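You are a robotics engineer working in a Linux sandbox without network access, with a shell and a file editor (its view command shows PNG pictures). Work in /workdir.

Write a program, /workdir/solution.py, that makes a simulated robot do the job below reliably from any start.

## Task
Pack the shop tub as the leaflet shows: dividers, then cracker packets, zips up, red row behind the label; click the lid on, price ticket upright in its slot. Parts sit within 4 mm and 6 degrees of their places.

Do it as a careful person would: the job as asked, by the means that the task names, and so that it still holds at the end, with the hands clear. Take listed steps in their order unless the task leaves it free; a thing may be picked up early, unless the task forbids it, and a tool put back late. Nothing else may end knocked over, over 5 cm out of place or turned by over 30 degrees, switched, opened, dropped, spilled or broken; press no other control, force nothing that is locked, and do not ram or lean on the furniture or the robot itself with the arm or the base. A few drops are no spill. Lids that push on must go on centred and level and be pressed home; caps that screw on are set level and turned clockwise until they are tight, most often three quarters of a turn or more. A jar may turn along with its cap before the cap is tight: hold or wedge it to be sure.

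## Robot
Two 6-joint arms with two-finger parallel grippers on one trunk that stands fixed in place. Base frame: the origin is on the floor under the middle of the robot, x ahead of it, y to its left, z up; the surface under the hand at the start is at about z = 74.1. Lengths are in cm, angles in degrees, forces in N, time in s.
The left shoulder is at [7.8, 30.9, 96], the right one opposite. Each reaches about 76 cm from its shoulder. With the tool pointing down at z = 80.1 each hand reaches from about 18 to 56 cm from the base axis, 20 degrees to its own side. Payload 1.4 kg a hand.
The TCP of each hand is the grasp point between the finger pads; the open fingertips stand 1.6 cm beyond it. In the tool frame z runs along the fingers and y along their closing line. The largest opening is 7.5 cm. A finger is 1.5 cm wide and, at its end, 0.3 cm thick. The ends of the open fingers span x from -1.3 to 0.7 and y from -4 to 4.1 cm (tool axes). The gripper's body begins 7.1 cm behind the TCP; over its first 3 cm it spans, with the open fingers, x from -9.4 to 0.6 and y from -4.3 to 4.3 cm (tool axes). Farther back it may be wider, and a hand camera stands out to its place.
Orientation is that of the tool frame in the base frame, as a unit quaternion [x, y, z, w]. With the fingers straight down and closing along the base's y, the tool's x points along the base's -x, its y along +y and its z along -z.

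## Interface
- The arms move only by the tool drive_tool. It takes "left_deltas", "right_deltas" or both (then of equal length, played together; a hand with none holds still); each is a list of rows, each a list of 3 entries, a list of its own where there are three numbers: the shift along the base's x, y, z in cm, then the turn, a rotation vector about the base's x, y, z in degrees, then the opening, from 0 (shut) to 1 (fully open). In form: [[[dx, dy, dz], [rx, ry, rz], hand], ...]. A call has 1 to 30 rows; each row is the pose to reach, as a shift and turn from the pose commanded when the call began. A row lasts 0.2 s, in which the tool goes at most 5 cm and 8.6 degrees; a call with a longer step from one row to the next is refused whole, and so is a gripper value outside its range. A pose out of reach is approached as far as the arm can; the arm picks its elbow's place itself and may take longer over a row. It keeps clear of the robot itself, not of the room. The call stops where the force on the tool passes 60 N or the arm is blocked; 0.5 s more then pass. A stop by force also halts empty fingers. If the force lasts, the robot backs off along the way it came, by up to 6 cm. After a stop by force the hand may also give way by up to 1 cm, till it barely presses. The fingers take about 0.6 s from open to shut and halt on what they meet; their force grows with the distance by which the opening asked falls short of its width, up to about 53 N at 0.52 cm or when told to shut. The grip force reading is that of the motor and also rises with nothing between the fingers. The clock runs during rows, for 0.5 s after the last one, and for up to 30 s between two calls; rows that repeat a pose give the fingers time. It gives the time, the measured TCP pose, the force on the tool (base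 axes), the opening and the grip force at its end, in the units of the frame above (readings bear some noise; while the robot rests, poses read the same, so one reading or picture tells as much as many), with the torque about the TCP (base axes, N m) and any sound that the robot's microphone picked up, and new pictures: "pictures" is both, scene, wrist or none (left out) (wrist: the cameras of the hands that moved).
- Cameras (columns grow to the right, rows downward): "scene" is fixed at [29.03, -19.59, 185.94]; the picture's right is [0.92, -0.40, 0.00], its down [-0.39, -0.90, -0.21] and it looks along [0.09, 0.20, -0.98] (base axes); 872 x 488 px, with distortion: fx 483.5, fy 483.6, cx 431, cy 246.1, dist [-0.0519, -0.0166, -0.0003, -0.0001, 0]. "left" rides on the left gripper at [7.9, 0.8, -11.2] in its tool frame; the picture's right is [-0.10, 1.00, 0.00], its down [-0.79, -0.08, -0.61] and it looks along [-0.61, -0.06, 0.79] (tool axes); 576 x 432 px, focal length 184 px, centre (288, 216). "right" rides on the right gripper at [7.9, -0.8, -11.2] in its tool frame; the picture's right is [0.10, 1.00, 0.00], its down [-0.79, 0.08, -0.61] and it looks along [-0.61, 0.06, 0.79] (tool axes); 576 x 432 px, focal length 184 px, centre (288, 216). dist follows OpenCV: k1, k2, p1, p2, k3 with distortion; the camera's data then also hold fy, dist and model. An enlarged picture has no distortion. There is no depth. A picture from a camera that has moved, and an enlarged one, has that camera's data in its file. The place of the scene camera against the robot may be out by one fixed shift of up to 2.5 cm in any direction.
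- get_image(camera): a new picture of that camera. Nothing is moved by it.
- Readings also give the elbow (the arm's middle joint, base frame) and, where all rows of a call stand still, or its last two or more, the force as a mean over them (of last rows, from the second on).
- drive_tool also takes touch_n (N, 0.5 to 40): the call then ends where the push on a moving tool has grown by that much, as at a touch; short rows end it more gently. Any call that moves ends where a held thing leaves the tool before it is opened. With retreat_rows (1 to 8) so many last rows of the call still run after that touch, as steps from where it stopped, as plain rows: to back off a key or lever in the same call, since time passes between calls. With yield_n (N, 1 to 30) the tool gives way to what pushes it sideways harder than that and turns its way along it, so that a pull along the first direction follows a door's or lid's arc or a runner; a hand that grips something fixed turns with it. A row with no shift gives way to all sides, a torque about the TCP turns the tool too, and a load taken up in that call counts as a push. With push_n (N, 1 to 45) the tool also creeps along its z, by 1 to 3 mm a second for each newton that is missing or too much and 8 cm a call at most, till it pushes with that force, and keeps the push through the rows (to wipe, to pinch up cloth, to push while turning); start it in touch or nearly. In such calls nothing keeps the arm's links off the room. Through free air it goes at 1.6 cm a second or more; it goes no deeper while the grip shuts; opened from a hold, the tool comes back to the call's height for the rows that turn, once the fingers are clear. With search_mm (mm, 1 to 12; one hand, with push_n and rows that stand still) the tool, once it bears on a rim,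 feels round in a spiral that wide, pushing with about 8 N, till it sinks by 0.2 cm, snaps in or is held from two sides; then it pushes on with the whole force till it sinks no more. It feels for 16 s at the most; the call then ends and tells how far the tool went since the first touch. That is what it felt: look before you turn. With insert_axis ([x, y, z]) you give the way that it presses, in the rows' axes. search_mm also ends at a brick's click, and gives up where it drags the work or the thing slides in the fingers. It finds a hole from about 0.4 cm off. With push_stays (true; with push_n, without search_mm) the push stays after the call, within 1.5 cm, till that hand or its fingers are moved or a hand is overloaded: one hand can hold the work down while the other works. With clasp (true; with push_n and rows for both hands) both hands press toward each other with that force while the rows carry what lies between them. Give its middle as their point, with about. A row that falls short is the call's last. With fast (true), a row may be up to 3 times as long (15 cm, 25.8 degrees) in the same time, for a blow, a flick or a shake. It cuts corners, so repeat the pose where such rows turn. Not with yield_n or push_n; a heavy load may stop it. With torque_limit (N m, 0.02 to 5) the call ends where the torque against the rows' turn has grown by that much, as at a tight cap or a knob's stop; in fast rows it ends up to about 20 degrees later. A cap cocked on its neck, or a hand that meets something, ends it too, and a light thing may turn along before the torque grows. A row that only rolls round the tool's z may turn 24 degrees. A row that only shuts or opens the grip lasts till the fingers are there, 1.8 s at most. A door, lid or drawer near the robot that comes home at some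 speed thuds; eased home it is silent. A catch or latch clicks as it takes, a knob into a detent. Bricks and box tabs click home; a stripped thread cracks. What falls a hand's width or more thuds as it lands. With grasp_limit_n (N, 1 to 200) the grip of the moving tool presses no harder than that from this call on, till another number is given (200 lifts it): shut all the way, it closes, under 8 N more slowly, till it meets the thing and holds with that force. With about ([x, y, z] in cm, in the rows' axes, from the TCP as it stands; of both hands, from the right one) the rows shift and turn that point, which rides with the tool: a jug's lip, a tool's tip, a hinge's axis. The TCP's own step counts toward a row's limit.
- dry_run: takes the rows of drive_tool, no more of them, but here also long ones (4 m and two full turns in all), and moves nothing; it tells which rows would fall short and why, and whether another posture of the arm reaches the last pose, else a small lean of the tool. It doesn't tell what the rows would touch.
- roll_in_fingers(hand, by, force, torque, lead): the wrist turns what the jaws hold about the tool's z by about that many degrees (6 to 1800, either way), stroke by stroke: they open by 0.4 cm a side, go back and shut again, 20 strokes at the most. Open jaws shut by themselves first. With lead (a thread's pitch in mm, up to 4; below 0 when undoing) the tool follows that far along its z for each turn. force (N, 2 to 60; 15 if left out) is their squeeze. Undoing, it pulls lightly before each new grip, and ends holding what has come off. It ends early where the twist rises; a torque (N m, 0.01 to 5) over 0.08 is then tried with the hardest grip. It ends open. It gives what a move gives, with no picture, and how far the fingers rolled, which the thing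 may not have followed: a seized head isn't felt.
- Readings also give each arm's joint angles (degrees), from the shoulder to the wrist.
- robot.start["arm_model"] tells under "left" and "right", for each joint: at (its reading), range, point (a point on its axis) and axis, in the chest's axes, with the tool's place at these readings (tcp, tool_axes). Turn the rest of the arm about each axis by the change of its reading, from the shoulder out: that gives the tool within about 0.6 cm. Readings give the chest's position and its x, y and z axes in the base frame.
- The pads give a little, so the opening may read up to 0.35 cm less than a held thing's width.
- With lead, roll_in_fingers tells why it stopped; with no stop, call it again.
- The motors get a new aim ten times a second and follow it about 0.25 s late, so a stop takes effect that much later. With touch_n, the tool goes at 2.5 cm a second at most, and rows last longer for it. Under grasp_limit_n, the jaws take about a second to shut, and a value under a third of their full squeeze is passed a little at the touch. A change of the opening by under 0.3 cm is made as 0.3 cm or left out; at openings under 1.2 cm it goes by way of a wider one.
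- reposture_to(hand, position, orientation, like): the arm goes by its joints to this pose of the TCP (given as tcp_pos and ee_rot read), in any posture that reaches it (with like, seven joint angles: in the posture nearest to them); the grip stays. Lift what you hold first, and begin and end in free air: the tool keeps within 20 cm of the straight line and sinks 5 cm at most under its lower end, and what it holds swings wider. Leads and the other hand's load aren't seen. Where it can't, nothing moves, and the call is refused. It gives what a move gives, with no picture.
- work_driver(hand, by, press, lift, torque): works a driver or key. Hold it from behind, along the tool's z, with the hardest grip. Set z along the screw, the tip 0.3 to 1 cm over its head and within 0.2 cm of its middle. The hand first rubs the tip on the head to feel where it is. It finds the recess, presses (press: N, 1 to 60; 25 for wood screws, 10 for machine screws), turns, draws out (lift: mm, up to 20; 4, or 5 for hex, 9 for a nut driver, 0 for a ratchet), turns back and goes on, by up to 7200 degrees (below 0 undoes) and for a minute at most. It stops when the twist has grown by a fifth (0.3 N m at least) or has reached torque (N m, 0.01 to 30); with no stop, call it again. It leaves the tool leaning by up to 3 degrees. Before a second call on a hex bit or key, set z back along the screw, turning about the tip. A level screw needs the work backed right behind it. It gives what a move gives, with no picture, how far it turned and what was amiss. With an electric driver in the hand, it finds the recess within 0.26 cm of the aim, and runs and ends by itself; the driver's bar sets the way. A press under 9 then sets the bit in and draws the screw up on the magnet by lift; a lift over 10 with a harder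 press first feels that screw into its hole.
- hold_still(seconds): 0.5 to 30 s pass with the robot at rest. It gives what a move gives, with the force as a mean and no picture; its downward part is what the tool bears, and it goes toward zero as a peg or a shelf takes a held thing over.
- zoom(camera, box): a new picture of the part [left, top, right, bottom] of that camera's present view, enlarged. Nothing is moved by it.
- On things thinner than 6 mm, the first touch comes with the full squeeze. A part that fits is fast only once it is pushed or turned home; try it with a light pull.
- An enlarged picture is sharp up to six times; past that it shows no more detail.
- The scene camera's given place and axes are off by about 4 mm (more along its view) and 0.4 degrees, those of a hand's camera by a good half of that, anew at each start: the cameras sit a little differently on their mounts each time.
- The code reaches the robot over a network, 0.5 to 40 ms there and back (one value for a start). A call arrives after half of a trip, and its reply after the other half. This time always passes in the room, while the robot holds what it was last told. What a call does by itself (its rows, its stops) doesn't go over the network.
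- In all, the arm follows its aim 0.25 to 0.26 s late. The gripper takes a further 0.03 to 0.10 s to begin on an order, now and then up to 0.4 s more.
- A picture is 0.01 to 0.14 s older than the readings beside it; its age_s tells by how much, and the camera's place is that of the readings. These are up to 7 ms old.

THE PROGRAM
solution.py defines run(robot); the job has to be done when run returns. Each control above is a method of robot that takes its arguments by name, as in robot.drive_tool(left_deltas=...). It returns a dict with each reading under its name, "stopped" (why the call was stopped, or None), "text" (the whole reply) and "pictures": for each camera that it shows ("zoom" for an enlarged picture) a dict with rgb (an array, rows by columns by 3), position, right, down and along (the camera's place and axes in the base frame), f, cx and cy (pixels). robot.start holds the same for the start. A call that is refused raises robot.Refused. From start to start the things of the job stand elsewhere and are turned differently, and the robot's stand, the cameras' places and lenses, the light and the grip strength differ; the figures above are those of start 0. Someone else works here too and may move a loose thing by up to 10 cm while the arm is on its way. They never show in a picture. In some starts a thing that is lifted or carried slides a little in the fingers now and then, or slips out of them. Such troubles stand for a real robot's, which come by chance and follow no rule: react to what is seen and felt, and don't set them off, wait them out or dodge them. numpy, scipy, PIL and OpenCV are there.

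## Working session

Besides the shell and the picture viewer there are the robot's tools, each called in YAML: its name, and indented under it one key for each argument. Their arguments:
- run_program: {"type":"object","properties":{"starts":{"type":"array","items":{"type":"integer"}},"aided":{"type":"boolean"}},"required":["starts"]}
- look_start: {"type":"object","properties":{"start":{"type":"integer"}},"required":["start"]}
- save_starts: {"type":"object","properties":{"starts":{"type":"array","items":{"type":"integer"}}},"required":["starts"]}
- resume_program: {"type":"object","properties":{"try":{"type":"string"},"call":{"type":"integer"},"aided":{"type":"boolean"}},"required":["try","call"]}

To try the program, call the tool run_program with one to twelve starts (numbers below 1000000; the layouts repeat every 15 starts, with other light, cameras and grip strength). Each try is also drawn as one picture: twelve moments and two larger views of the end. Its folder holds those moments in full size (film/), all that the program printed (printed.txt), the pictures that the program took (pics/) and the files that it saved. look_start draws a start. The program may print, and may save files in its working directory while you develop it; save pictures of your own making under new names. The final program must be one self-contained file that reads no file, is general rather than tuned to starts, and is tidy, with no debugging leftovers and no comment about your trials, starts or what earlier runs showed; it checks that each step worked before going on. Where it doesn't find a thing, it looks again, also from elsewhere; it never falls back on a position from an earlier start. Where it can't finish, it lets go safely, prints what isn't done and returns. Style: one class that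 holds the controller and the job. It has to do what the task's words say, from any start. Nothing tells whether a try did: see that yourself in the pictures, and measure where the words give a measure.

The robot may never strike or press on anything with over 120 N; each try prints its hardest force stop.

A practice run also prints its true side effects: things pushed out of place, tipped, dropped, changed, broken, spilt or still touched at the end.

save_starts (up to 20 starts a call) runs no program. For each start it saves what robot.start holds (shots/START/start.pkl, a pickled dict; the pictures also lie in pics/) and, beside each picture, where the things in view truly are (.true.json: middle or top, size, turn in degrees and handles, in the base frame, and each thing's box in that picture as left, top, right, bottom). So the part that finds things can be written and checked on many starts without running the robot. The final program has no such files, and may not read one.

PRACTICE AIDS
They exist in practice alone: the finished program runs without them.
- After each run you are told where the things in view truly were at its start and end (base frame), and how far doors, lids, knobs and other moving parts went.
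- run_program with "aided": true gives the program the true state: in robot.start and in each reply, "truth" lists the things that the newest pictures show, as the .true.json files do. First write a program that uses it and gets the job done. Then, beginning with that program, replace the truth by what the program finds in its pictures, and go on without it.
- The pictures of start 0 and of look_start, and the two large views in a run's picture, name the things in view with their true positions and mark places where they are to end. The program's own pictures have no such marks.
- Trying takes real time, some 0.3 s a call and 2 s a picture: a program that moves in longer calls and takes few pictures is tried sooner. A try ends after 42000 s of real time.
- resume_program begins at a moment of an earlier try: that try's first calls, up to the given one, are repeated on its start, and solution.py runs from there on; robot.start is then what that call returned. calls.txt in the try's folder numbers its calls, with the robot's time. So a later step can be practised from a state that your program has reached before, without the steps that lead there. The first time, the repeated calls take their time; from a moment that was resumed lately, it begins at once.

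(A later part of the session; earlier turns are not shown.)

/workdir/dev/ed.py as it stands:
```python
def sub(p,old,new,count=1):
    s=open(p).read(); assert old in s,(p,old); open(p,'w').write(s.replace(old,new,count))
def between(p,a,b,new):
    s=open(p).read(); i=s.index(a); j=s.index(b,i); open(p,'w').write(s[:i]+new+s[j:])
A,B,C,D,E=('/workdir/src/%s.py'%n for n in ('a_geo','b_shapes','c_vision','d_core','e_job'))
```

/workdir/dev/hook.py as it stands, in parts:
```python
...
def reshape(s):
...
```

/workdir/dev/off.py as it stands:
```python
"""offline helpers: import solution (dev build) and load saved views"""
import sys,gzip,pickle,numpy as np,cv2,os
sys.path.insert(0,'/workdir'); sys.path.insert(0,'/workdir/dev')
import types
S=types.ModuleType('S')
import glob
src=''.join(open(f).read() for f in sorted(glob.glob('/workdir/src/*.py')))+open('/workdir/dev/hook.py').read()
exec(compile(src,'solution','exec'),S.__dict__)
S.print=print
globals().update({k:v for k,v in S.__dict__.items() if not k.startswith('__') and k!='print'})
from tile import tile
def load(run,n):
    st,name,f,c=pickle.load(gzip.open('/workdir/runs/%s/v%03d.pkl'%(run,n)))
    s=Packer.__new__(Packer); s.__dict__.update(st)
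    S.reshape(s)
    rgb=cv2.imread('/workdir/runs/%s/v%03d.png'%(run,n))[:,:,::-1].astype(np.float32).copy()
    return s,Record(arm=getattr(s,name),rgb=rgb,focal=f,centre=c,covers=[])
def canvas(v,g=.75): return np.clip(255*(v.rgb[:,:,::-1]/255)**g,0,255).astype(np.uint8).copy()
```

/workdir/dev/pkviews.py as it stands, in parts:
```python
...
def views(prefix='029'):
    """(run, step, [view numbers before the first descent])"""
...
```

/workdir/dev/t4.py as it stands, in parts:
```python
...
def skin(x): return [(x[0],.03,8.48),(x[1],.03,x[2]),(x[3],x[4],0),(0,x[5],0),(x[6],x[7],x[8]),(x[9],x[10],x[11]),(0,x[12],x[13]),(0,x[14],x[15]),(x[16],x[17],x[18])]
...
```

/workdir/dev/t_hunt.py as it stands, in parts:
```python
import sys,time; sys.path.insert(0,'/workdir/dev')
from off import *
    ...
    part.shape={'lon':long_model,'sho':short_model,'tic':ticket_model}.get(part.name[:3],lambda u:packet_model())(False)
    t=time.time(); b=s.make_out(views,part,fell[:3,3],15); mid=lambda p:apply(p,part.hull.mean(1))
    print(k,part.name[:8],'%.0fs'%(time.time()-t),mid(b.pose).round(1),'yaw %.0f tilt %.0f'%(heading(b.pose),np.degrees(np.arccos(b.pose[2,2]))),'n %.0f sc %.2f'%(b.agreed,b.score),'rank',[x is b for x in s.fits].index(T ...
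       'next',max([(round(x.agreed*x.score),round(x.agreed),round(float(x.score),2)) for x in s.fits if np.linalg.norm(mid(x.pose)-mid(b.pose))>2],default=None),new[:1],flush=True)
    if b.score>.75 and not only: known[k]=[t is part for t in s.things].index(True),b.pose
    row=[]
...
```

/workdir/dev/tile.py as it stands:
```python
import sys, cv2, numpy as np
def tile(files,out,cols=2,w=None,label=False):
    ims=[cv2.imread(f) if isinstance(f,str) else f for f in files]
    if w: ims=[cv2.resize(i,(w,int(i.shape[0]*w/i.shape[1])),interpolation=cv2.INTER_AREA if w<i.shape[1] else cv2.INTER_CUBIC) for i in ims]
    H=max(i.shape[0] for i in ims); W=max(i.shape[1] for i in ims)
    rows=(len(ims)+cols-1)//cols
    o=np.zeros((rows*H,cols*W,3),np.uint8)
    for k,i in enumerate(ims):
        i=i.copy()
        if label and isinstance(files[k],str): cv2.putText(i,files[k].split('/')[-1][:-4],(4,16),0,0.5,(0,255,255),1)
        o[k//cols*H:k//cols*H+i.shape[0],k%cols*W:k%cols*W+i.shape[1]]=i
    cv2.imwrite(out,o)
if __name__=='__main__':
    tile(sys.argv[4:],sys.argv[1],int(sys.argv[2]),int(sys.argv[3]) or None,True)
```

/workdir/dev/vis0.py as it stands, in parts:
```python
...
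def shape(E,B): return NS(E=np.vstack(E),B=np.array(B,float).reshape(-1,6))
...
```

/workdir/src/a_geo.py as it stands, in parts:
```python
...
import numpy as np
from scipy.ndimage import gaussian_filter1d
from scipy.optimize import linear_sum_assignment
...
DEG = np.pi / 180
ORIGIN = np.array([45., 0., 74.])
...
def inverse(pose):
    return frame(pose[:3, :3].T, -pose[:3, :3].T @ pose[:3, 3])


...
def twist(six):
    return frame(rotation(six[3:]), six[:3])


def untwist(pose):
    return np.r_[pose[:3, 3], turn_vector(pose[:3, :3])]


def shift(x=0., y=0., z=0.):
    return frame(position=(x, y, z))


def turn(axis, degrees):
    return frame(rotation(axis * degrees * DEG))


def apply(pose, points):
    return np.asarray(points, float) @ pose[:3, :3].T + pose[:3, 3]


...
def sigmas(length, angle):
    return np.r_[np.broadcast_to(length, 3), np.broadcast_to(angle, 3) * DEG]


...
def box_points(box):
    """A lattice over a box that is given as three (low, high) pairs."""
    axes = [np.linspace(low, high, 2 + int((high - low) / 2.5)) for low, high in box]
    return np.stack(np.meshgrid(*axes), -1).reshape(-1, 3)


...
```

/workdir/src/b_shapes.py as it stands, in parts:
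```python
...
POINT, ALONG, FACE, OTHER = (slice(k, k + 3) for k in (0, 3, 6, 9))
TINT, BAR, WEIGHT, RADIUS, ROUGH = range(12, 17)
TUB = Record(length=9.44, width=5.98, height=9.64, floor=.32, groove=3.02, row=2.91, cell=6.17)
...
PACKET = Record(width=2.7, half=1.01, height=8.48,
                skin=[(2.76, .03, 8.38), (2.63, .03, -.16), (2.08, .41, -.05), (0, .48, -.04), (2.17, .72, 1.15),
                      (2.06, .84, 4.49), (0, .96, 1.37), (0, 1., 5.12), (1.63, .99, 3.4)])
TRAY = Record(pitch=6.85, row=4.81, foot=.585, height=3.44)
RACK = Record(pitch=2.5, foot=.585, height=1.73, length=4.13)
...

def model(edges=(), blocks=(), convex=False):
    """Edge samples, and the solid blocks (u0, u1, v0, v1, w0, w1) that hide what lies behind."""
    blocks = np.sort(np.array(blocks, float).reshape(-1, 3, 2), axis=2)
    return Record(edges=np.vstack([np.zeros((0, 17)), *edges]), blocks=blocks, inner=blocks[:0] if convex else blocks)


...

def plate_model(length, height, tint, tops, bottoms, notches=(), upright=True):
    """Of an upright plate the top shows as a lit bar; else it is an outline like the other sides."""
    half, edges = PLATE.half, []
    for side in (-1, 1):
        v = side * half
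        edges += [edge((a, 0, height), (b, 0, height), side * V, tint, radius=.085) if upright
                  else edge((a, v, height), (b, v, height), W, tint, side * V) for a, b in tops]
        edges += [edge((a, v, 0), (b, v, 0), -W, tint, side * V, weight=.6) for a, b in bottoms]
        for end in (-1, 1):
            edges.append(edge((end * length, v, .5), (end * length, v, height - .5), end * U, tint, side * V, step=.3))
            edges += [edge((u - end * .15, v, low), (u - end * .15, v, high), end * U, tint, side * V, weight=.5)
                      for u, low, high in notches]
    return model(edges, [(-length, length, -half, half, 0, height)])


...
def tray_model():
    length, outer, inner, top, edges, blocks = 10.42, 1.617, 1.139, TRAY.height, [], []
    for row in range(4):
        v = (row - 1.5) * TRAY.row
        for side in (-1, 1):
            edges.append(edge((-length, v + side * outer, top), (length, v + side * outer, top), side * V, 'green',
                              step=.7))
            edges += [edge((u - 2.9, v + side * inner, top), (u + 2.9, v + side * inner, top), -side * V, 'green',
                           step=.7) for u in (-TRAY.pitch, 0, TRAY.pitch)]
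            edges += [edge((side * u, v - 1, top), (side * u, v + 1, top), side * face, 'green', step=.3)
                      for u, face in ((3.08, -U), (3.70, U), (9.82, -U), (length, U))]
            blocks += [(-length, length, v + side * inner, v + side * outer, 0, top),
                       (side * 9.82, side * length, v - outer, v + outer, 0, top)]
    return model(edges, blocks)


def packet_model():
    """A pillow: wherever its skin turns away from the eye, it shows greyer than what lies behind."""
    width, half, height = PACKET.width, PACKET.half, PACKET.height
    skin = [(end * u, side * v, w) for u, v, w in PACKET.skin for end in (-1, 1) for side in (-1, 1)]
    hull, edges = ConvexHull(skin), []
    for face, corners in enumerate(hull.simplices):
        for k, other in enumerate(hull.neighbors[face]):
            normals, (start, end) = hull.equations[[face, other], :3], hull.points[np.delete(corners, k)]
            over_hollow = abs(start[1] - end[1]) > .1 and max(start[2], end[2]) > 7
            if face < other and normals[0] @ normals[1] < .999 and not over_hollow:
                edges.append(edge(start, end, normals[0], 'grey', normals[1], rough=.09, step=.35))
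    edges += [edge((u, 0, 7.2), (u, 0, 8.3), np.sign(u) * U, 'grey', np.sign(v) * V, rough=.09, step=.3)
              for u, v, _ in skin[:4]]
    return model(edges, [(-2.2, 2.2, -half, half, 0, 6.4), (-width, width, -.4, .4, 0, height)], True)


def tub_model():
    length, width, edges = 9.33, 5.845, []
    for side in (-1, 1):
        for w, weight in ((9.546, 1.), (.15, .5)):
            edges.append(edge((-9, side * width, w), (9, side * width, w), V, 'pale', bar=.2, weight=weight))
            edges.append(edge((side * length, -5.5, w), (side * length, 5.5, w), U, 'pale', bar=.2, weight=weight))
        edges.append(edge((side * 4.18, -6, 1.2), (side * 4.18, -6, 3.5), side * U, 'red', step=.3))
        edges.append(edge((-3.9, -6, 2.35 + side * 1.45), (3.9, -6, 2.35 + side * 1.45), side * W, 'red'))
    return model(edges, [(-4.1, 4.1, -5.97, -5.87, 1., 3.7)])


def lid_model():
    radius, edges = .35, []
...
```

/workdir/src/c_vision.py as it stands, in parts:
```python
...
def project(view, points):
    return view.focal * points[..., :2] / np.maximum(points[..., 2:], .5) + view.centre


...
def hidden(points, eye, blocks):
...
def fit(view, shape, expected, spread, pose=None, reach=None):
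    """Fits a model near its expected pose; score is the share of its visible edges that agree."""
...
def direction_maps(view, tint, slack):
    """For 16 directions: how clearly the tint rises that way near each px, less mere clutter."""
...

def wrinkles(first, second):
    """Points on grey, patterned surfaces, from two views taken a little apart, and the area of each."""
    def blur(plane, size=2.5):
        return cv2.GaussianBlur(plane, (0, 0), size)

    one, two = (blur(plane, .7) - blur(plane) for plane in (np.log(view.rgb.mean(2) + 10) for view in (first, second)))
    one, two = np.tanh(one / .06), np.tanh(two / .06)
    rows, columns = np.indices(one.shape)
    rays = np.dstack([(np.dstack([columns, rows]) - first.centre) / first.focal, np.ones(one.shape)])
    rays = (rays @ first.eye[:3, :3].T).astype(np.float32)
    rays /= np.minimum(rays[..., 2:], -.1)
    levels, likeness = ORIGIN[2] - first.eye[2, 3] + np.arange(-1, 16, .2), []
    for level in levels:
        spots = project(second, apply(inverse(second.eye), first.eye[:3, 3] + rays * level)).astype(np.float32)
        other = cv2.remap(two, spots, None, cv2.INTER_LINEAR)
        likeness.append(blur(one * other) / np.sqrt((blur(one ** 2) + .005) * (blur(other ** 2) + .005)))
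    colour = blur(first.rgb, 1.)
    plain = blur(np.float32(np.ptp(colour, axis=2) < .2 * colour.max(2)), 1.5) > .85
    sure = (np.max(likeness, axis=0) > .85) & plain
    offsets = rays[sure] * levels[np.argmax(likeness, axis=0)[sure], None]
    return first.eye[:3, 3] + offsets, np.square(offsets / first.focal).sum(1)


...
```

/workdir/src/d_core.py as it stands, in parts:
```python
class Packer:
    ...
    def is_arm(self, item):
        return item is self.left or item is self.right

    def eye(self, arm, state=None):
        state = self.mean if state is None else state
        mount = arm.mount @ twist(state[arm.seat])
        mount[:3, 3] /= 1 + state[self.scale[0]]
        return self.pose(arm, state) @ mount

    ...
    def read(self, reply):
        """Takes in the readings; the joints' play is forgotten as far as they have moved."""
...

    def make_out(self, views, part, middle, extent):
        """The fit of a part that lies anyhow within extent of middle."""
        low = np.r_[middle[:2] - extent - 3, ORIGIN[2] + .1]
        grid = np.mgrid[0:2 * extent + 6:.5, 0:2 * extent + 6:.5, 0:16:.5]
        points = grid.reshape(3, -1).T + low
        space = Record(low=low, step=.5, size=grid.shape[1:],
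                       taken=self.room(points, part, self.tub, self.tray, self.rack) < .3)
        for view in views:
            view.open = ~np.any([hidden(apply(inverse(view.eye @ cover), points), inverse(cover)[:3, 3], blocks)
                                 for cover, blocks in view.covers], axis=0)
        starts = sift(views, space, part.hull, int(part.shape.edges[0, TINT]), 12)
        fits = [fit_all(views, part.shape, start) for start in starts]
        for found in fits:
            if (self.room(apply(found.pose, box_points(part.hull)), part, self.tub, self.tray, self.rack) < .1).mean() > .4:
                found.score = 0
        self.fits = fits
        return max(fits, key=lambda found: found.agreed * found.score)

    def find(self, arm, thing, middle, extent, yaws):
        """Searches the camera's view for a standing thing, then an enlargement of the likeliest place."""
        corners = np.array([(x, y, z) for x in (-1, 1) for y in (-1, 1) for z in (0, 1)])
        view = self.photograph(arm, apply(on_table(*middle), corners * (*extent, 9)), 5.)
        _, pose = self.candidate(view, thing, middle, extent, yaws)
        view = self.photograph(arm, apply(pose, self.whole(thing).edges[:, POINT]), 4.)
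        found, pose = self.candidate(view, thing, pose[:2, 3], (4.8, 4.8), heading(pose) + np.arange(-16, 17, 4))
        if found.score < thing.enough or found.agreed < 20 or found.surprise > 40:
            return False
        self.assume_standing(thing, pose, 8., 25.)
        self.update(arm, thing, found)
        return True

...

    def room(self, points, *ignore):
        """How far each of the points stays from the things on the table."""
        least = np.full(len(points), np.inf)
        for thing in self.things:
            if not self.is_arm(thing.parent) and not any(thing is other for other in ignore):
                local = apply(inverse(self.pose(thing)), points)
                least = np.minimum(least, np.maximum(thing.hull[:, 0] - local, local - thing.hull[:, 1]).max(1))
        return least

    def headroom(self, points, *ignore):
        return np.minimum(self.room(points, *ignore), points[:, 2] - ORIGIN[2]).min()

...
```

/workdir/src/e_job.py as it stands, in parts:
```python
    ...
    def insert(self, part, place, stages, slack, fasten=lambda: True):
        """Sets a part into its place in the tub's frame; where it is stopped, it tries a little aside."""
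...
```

View /tmp/a.png

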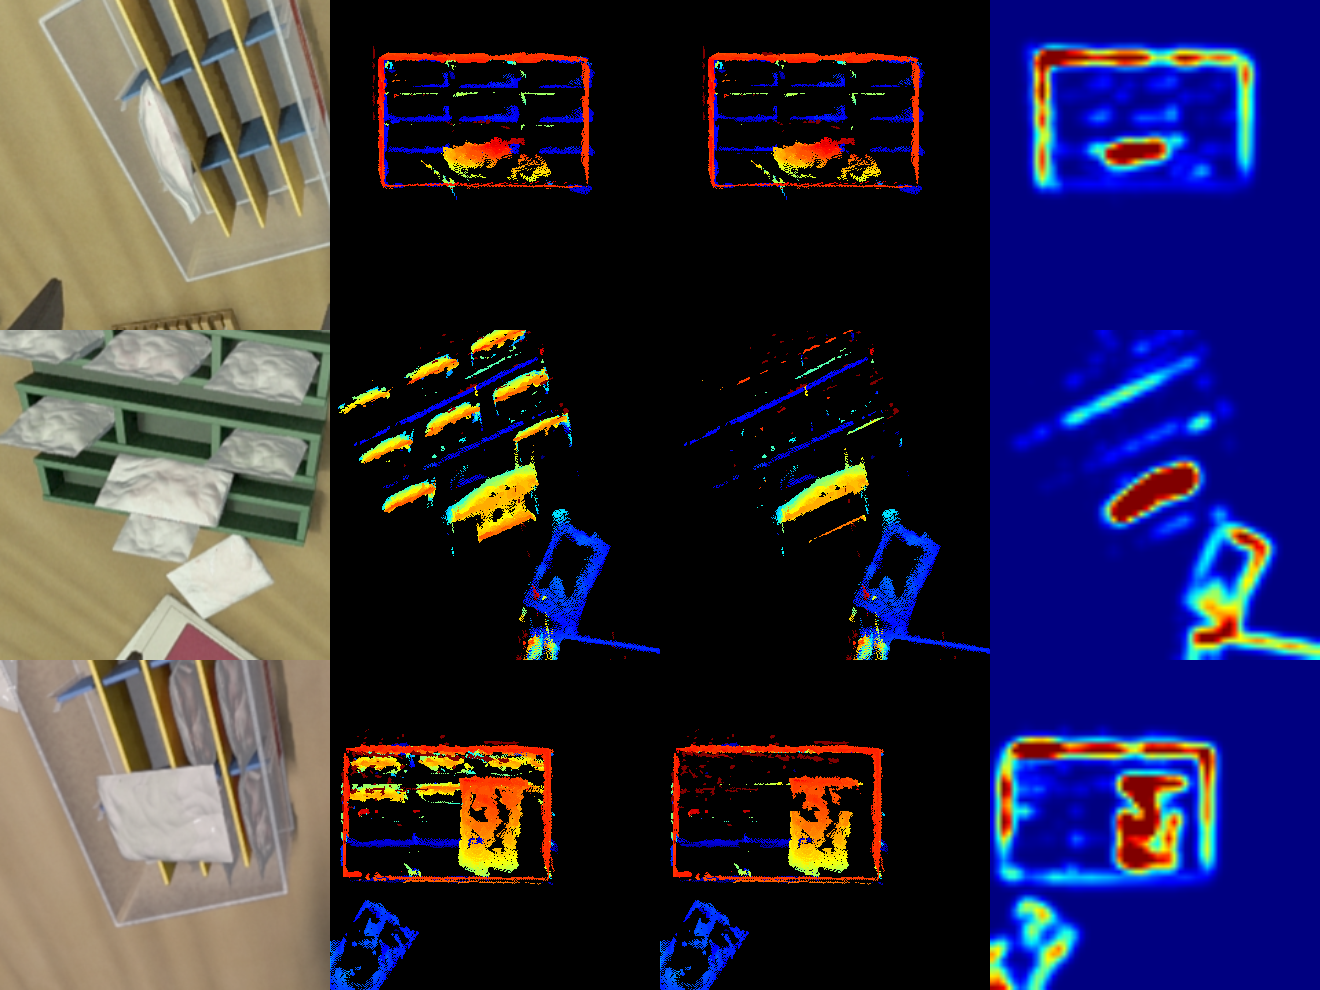

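```bash
cd /workdir && cat > /tmp/p.py <<'E'
import sys; sys.path.insert(0,'/workdir/dev')
from ed import *
s=open(C).read(); open(C,'w').write(s[:s.index("def wrinkles(")]+'''# ---------------------------------------------------------------- making out a fallen part

def wrinkles(first, second):
    """Points on grey, patterned surfaces, from two views taken a little apart."""
    def blur(plane, size=2.5):
        return cv2.GaussianBlur(plane, (0, 0), size)

    one, two = (np.tanh((blur(plane, .7) - blur(plane)) / .06)
                for plane in (np.log(view.rgb.mean(2) + 10) for view in (first, second)))
    rows, columns = np.indices(one.shape)
    rays = np.dstack([(np.dstack([columns, rows]) - first.centre) / first.focal, np.ones(one.shape)])
    rays = rays @ first.eye[:3, :3].T
    rays /= np.minimum(rays[..., 2:], -.1)
    levels, likeness = ORIGIN[2] - first.eye[2, 3] + np.arange(-1, 16, .2), []
    for level in levels:
        spots = project(second, apply(inverse(second.eye), first.eye[:3, 3] + rays * level))
        other = cv2.remap(two, spots.astype(np.float32), None, cv2.INTER_LINEAR)
        likeness.append(blur(one * other) / np.sqrt((blur(one ** 2) + .005) * (blur(other ** 2) + .005)))
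    colour = blur(first.rgb, 1.)
    plain = blur(np.float32(np.ptp(colour, axis=2) < .22 * colour.max(2)), 1.5) > .85
    sure = (np.max(likeness, axis=0) > .85) & plain
    return first.eye[:3, 3] + rays[sure] * levels[np.argmax(likeness, axis=0)[sure], None]


def thinned(points):
    """One point for each small cube that holds several."""
    _, cubes, counts = np.unique(points // .4, axis=0, return_inverse=True, return_counts=True)
    sums = np.zeros((len(counts), 3))
    np.add.at(sums, cubes.ravel(), points)
    return (sums / counts[:, None])[counts > 4]


def cells_of(space, points):
    return np.ravel_multi_index(((points - space.low) / space.step + .5).astype(int).T, space.size, 'clip').T


def rate_sheets(views, space, sheet, poses):
    """How well the views bear out a rectangle at each pose: by edges along its rim and points on its faces."""
    turns = Rotation.from_rotvec(poses[:, 3:]).as_matrix().transpose(0, 2, 1)
    rim, faces, halo = (poses[:, None, :3] + points @ turns for points in (sheet.rim, sheet.faces, 1.5 * sheet.rim))
    cells, inner = cells_of(space, rim), cells_of(space, faces)
    total = space.skin[inner].mean(1) - .5 * space.skin[cells_of(space, halo)].mean(1)
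    total -= np.maximum(space.taken[inner].mean(1) - .25, 0) + np.maximum(ORIGIN[2] - .3 - rim[..., 2].min(1), 0)
    for view in views:
        spot = project(view, apply(inverse(view.eye), rim))
        sides = spot.reshape(len(spot), 4, -1, 2)
        x, y = (sides[:, :, -1] - sides[:, :, 0]).T
        sense = np.sign(x[0] * y[1] - y[0] * x[1])
        way = np.round(np.arctan2(sense * x, -sense * y).T * 8 / np.pi).astype(int) % 16
        within = np.clip(spot, 0, np.array(view.rgb.shape[1::-1]) - 1)
        column, row = (within + .5).astype(int).transpose(2, 0, 1)
        shown = view.open[cells] & (within == spot).all(-1)
        total += np.where(shown, view.maps[way.repeat(sides.shape[2], 1), row, column], .08).mean(1) / len(views)
    return total


def sift(views, space, box, tint, count):
    """The likeliest poses of a flat box that lies anyhow within a space, each both ways up."""
    rng, half = np.random.default_rng(0), np.ptp(box, axis=1) / 2
    thin, last = half.argmin(), space.low + space.step * np.array(space.size)
    corners = np.insert([(-1, -1), (1, -1), (1, 1), (-1, 1), (-1, -1)], thin, 0, axis=1) * half
    rim = np.vstack([np.linspace(start, end, 11)[1::2] for start, end in zip(corners, corners[1:])])
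    face, depth = np.vstack([.75 * rim, .35 * rim[1::3]]), .8 * half * (np.arange(3) == thin)
    sheet, pool = Record(rim=rim, faces=np.vstack([face + depth, face - depth])), []
    for view in views:
        view.maps = direction_maps(view, tint, int(np.clip(.45 * view.focal / (view.eye[2, 3] - ORIGIN[2]), 2, 9)))
    for resting in [1, 2] * 2 + [None] * 32:
        middles = rng.uniform(space.low + (3, 3, 0), last - 3, (20000, 3))
        turns = Rotation.from_quat(rng.normal(size=(len(middles), 4)))
        if resting:
            turns = Rotation.from_rotvec(rng.uniform(0, 2 * np.pi, (len(middles), 1)) * W)
            turns, middles[:, 2] = turns * Rotation.from_rotvec(resting % 2 * 90 * DEG * U), ORIGIN[2] + half[resting]
        poses = np.c_[middles, turns.as_rotvec()]
        pool.append(poses[np.argsort(-rate_sheets(views, space, sheet, poses))[:100]])
    poses = np.vstack(pool)
    rates = rate_sheets(views, space, sheet, poses)
    for stride in np.geomspace(.8, .15, 60):
        tried = poses + stride * sigmas(.65, 10) * rng.normal(size=poses.shape)
        gain = np.maximum(rate_sheets(views, space, sheet, tried) - rates, 0)
        poses[gain > 0], rates = tried[gain > 0], rates + gain
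    best = []
    for pose in map(twist, poses[np.argsort(-rates)]):
        if len(best) < count and all(cdist(apply(pose, corners), apply(other, corners)).min(0).max() > 1.5
                                     for other in best):
            best.append(pose)
    return [pose @ turn(U, over) @ shift(*-box.mean(1)) for pose in best for over in (0, 180)]


def fit_skin(points, pose, spread, width):
    """Draws a packet's skin to the points near it; gives the pose, its spread and the points' number."""
    expected, prior = pose, np.linalg.inv(spread)
    for _ in range(4):
        local = apply(inverse(pose), points)
        heights = local @ SKIN.equations[:, :3].T + SKIN.equations[:, 3]
        miss, normal = heights.max(1), SKIN.equations[heights.argmax(1), :3]
        slope, near = np.c_[normal, np.cross(local, normal)], np.exp(-(miss / width) ** 2)
        information = slope.T @ (slope * near[:, None]) / (12 * width ** 2) + prior
        pull = slope.T @ (near * miss) / (12 * width ** 2) - prior @ untwist(inverse(expected) @ pose)
        pose = pose @ twist(np.linalg.solve(information, pull))
    return pose, np.linalg.inv(information), near.sum()


def fit_all(views, points, shape, pose):
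    """Fits a model to several views and to points on its skin; a merit of 1 is a clear find."""
    for size in (1., .7, .45, .3):
        spread, agreed, shown = np.diag(sigmas(.6 * size, 6 * size) ** 2), 0., 15. * len(views)
        pose, spread, covered = fit_skin(points, pose, spread, .2 + size / 3)
        for view in views:
            found = fit(view, shape, inverse(view.eye) @ pose, spread)
            pose, spread = view.eye @ found.pose, np.linalg.inv(np.linalg.inv(spread) + found.information)
            spread += np.diag(sigmas(.04, .2) ** 2)
            agreed, shown = agreed + found.agreed, shown + found.shown
    return Record(pose=pose, agreed=agreed, score=agreed / shown, covered=covered, merit=1.4 * agreed / shown + covered / 400)
''')
sub(B,"""    skin = [(end * u, side * v, w) for u, v, w in PACKET.skin for end in (-1, 1) for side in (-1, 1)]
    hull, edges = ConvexHull(skin), []
""","    edges = []\n")
s=open(B).read().replace("hull.simplices","SKIN.simplices").replace("hull.neighbors","SKIN.neighbors").replace("hull.equations","SKIN.equations").replace("hull.points","SKIN.points").replace("in skin[:4]","in SKIN.points[:4]"); open(B,'w').write(s)
sub(B,"TRAY = Record","SKIN = ConvexHull([(end * u, side * v, w) for u, v, w in PACKET.skin for end in (-1, 1) for side in (-1, 1)])\nTRAY = Record")
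between(B,"def model(","def plate_model",'''def model(edges=(), blocks=(), convex=False, panes=()):
    """Edge samples, blocks (u0, u1, v0, v1, w0, w1) that hide what lies behind, and panes that do not."""
    blocks, panes = (np.sort(np.array(boxes, float).reshape(-1, 3, 2), axis=2) for boxes in (blocks, panes))
    return Record(edges=np.vstack([np.zeros((0, 17)), *edges]), blocks=blocks, inner=blocks[:0] if convex else blocks,
                  solids=np.vstack([blocks, panes]))


def placed(shape, pose, panes=()):
    edges = shape.edges.copy()
    edges[:, POINT] = apply(pose, edges[:, POINT])
    for part in (ALONG, FACE, OTHER):
        edges[:, part] = edges[:, part] @ pose[:3, :3].T
    return model([edges], apply(pose, shape.blocks.transpose(0, 2, 1)).transpose(0, 2, 1), not len(shape.inner), panes)


def joined(*shapes):
    return model([shape.edges for shape in shapes], np.vstack([shape.blocks for shape in shapes]))


''')
sub(B,"""(side * 9.82, side * length, v - outer, v + outer, 0, top)]
    return model(edges, blocks)""","""(side * 9.82, side * length, v - outer, v + outer, 0, top)]
    return model(edges, blocks, panes=[(-length, length, -8.85, 8.85, 0, top)])""")
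sub(B,"length, width, edges = 9.33, 5.845, []","length, width, edges, walls = 9.33, 5.845, [], []")
sub(B,"""side * W, 'red'))
    return model(edges, [(-4.1, 4.1, -5.97, -5.87, 1., 3.7)])""","""side * W, 'red'))
        walls += [(-length, length, side * width - .12, side * width + .12, 0, TUB.height),
                  (side * length - .12, side * length + .12, -width, width, 0, TUB.height)]
    floor = -length, length, -width, width, 0, TUB.floor
    return model(edges, [(-4.1, 4.1, -5.97, -5.87, 1., 3.7)], panes=[floor, *walls])""")
between(D,"    def room(","    def headroom",'''    def room(self, points, *ignore, exact=False):
        """How far each of the points stays from the things on the table: from their hulls, unless exact."""
        least = np.full(len(points), np.inf)
        for thing in self.things:
            if not self.is_arm(thing.parent) and not any(thing is other for other in ignore):
                local = apply(inverse(self.pose(thing)), points)
                for box in thing.shape.solids if exact else [thing.hull]:
                    least = np.minimum(least, np.maximum(box[:, 0] - local, local - box[:, 1]).max(1))
        return least

''')
between(D,"    def make_out(","    def find(self",'''    def make_out(self, views, part, middle, extent):
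        """The fit of a part that lies anyhow within extent of middle, from pairs of views."""
        grid = np.mgrid[0:2 * extent + 6:.5, 0:2 * extent + 6:.5, 0:16:.5]
        space = Record(low=np.r_[middle[:2] - extent - 3, ORIGIN[2] + .1], step=.5, size=grid.shape[1:])
        grid, points = grid.reshape(3, -1).T + space.low, np.zeros((0, 3))
        space.taken = self.room(grid, part, self.tub, self.tray, self.rack, exact=True) < .3
        if part.wrinkled:
            points = thinned(np.vstack([wrinkles(*pair) for pair in zip(views[::2], views[1::2])]))
            points = points[(self.room(points, part, exact=True) > .4) & (points[:, 2] > ORIGIN[2] + .8)
                            & (np.abs(points - middle)[:, :2].max(1) < extent + 2)]
        counts = np.bincount(cells_of(space, points), minlength=len(grid)).reshape(space.size)
        space.skin = np.minimum(gaussian_filter(counts * 1., .9) * 2, 1).ravel()
        for view in views[::2]:
            view.open = ~np.any([hidden(apply(inverse(view.eye @ cover), grid), inverse(cover)[:3, 3], blocks)
                                 for cover, blocks in view.covers], axis=0)
        starts = sift(views[::2], space, part.hull, int(part.shape.edges[0, TINT]), 10)
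        fits = [fit_all(views, points, part.shape, start) for start in starts]
        core = (box_points(part.hull) + part.hull.mean(1)) / 2
        for found in fits:
            found.merit *= space.taken[cells_of(space, apply(found.pose, core))].mean() < .5
        self.fits = fits
        return max(fits, key=lambda found: found.merit)

''')
T='/workdir/dev/t_hunt.py'
sub(T,"    t=time.time(); b=","    part.wrinkled='packet' in part.name and len(views)!=5\n    t=time.time(); b=")
between(T,"'n %.0f sc %.2f'","new[:1]","""'n %.0f sc %.2f cov %.0f M %.2f'%(b.agreed,b.score,b.covered,b.merit),'rank',[x is b for x in s.fits].index(True),'flip %.2f'%s.fits[[x is b for x in s.fits].index(True)^1].merit,
       'next',np.array(max([(x.merit,x.score,x.covered) for x in s.fits if np.linalg.norm(mid(x.pose)-mid(b.pose))>2],default=0)).round(2),""")
sub(T,"b.score>.75","b.merit>.9")
E
python3 /tmp/p.py; export OMP_NUM_THREADS=1; python3 dev/t_hunt.py 045_start32 > /tmp/o1 2>&1 & python3 dev/t_hunt.py 046_start30; wait; cat /tmp/o1; python3 dev/tile.py /tmp/a.png 1 0 /tmp/h_045_start32.png /tmp/h_046_start30.png
```

```text
Traceback (most recent call last):
  File "/workdir/dev/t_hunt.py", line 16, in <module>
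    t=time.time(); b=s.make_out(views,part,fell[:3,3],15); mid=lambda p:apply(p,part.hull.mean(1))
                     ~~~~~~~~~~^^^^^^^^^^^^^^^^^^^^^^^^^^
  File "solution", line 818, in make_out
NameError: name 'gaussian_filter' is not defined. Did you mean: 'gaussian_filter1d'?Traceback (most recent call last):
  File "/workdir/dev/t_hunt.py", line 16, in <module>
    t=time.time(); b=s.make_out(views,part,fell[:3,3],15); mid=lambda p:apply(p,part.hull.mean(1))
                     ~~~~~~~~~~^^^^^^^^^^^^^^^^^^^^^^^^^^
  File "solution", line 818, in make_out
NameError: name 'gaussian_filter' is not defined. Did you mean: 'gaussian_filter1d'?
[ WARN:0@0.008] global loadsave.cpp:275 findDecoder imread_('/tmp/h_045_start32.png'): can't open/read file: check file path/integrity
[ WARN:0@0.008] global loadsave.cpp:275 findDecoder imread_('/tmp/h_046_start30.png'): can't open/read file: check file path/integrity
Traceback (most recent call last):
  File "/workdir/dev/tile.py", line 14, in <module>
    tile(sys.argv[4:],sys.argv[1],int(sys.argv[2]),int(sys.argv[3]) or None,True)
    ~~~~^^^^^^^^^^^^^^^^^^^^^^^^^^^^^^^^^^^^^^^^^^^^^^^^^^^^^^^^^^^^^^^^^^^^^^^^^
  File "/workdir/dev/tile.py", line 5, in tile
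    H=max(i.shape[0] for i in ims); W=max(i.shape[1] for i in ims)
  File "/workdir/dev/tile.py", line 5, in <genexpr>
    H=max(i.shape[0] for i in ims); W=max(i.shape[1] for i in ims)
          ^^^^^^^
AttributeError: 'NoneType' object has no attribute 'shape'
```

View /tmp/a.png

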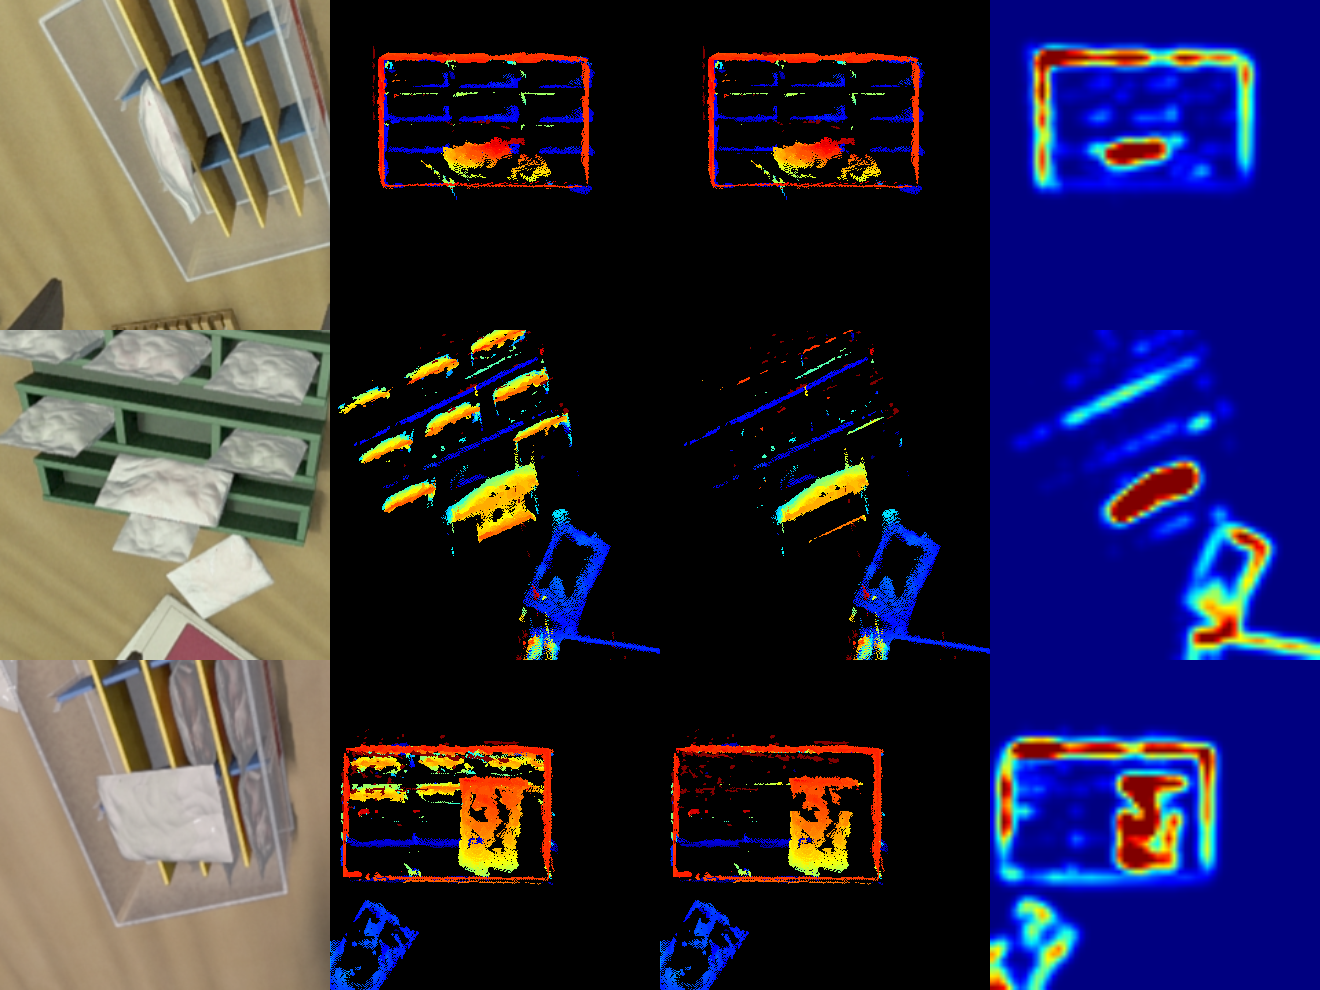

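```bash
cd /workdir && sed -i 's/import gaussian_filter1d/import gaussian_filter, gaussian_filter1d/' src/a_geo.py; export OMP_NUM_THREADS=1; python3 dev/t_hunt.py 045_start32 > /tmp/o1 2>&1 & python3 dev/t_hunt.py 046_start30; wait; cat /tmp/o1; python3 dev/tile.py /tmp/a.png 1 0 /tmp/h_045_start32.png /tmp/h_046_start30.png
```

```text
0 white pa 27s [49.5 -8.2 74.9] yaw 58 tilt 90 n 591 sc 0.74 cov 227 M 1.61 rank 3 flip 1.54 next 0 [('whi', 49.3, -7.4, 75.1, 59, 90)]
1 green pa 27s [37.5  3.2 81.8] yaw 88 tilt 68 n 322 sc 0.44 cov 368 M 1.54 rank 7 flip 1.32 next 0 [('gre', 37.8, 3.4, 81.6, 88, 68)]
2 green pa 28s [ 41.  -15.4  75. ] yaw -125 tilt 90 n 627 sc 0.77 cov 207 M 1.60 rank 10 flip 1.28 next 0 [('gre', 41.3, -14.3, 75.1, -125, 90)]
3 white pa 27s [40.6 -7.2 83.9] yaw 59 tilt 12 n 350 sc 0.52 cov 322 M 1.53 rank 1 flip 1.07 next 0 [('whi', 40.7, -6.4, 83.6, 59, 12)]
4 white pa 27s [ 46.6 -22.3  78.9] yaw -63 tilt 2 n 434 sc 0.72 cov 248 M 1.63 rank 8 flip 1.07 next [  0.9    0.3  188.75] []
5 green pa 27s [36.4 -4.9 82.2] yaw -140 tilt 70 n 148 sc 0.29 cov 145 M 0.77 rank 6 flip 0.76 next [ 0.59  0.24 97.5 ] [('whi', 40.7, -5.0, 81.8, 67, 30)]
0 orange p 27s [ 62.  -24.3  75. ] yaw 65 tilt 90 n 549 sc 0.81 cov 202 M 1.64 rank 0 flip 1.38 next [ 0.56  0.23 93.31] [('ora', 61.7, -24.1, 75.8, 65, 90)]
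1 red pack 27s [40.4 -0.2 81.7] yaw 37 tilt 64 n 302 sc 0.47 cov 199 M 1.15 rank 0 flip 1.00 next 0 [('red', 40.9, -0.3, 82.0, 43, 60)]
2 orange p 27s [ 54.6 -31.   79.4] yaw -154 tilt 90 n 397 sc 0.69 cov 380 M 1.92 rank 13 flip 1.39 next 0 [('ora', 54.5, -30.7, 80.2, -155, 90)]
3 white pa 26s [40.6 -5.7 82. ] yaw 28 tilt 57 n 416 sc 0.63 cov 307 M 1.65 rank 0 flip 1.27 next 0 [('whi', 40.9, -5.7, 82.6, 28, 57)]
4 white pa 27s [ 44.9 -28.4  78.7] yaw -65 tilt 1 n 446 sc 0.70 cov 235 M 1.57 rank 0 flip 1.14 next [  0.86   0.43 104.92] []
5 green pa 29s [36.6  3.3 80.6] yaw -9 tilt 89 n 628 sc 0.77 cov 318 M 1.87 rank 14 flip 1.66 next 0 [('gre', 36.9, 3.1, 81.4, 172, 90)]
```

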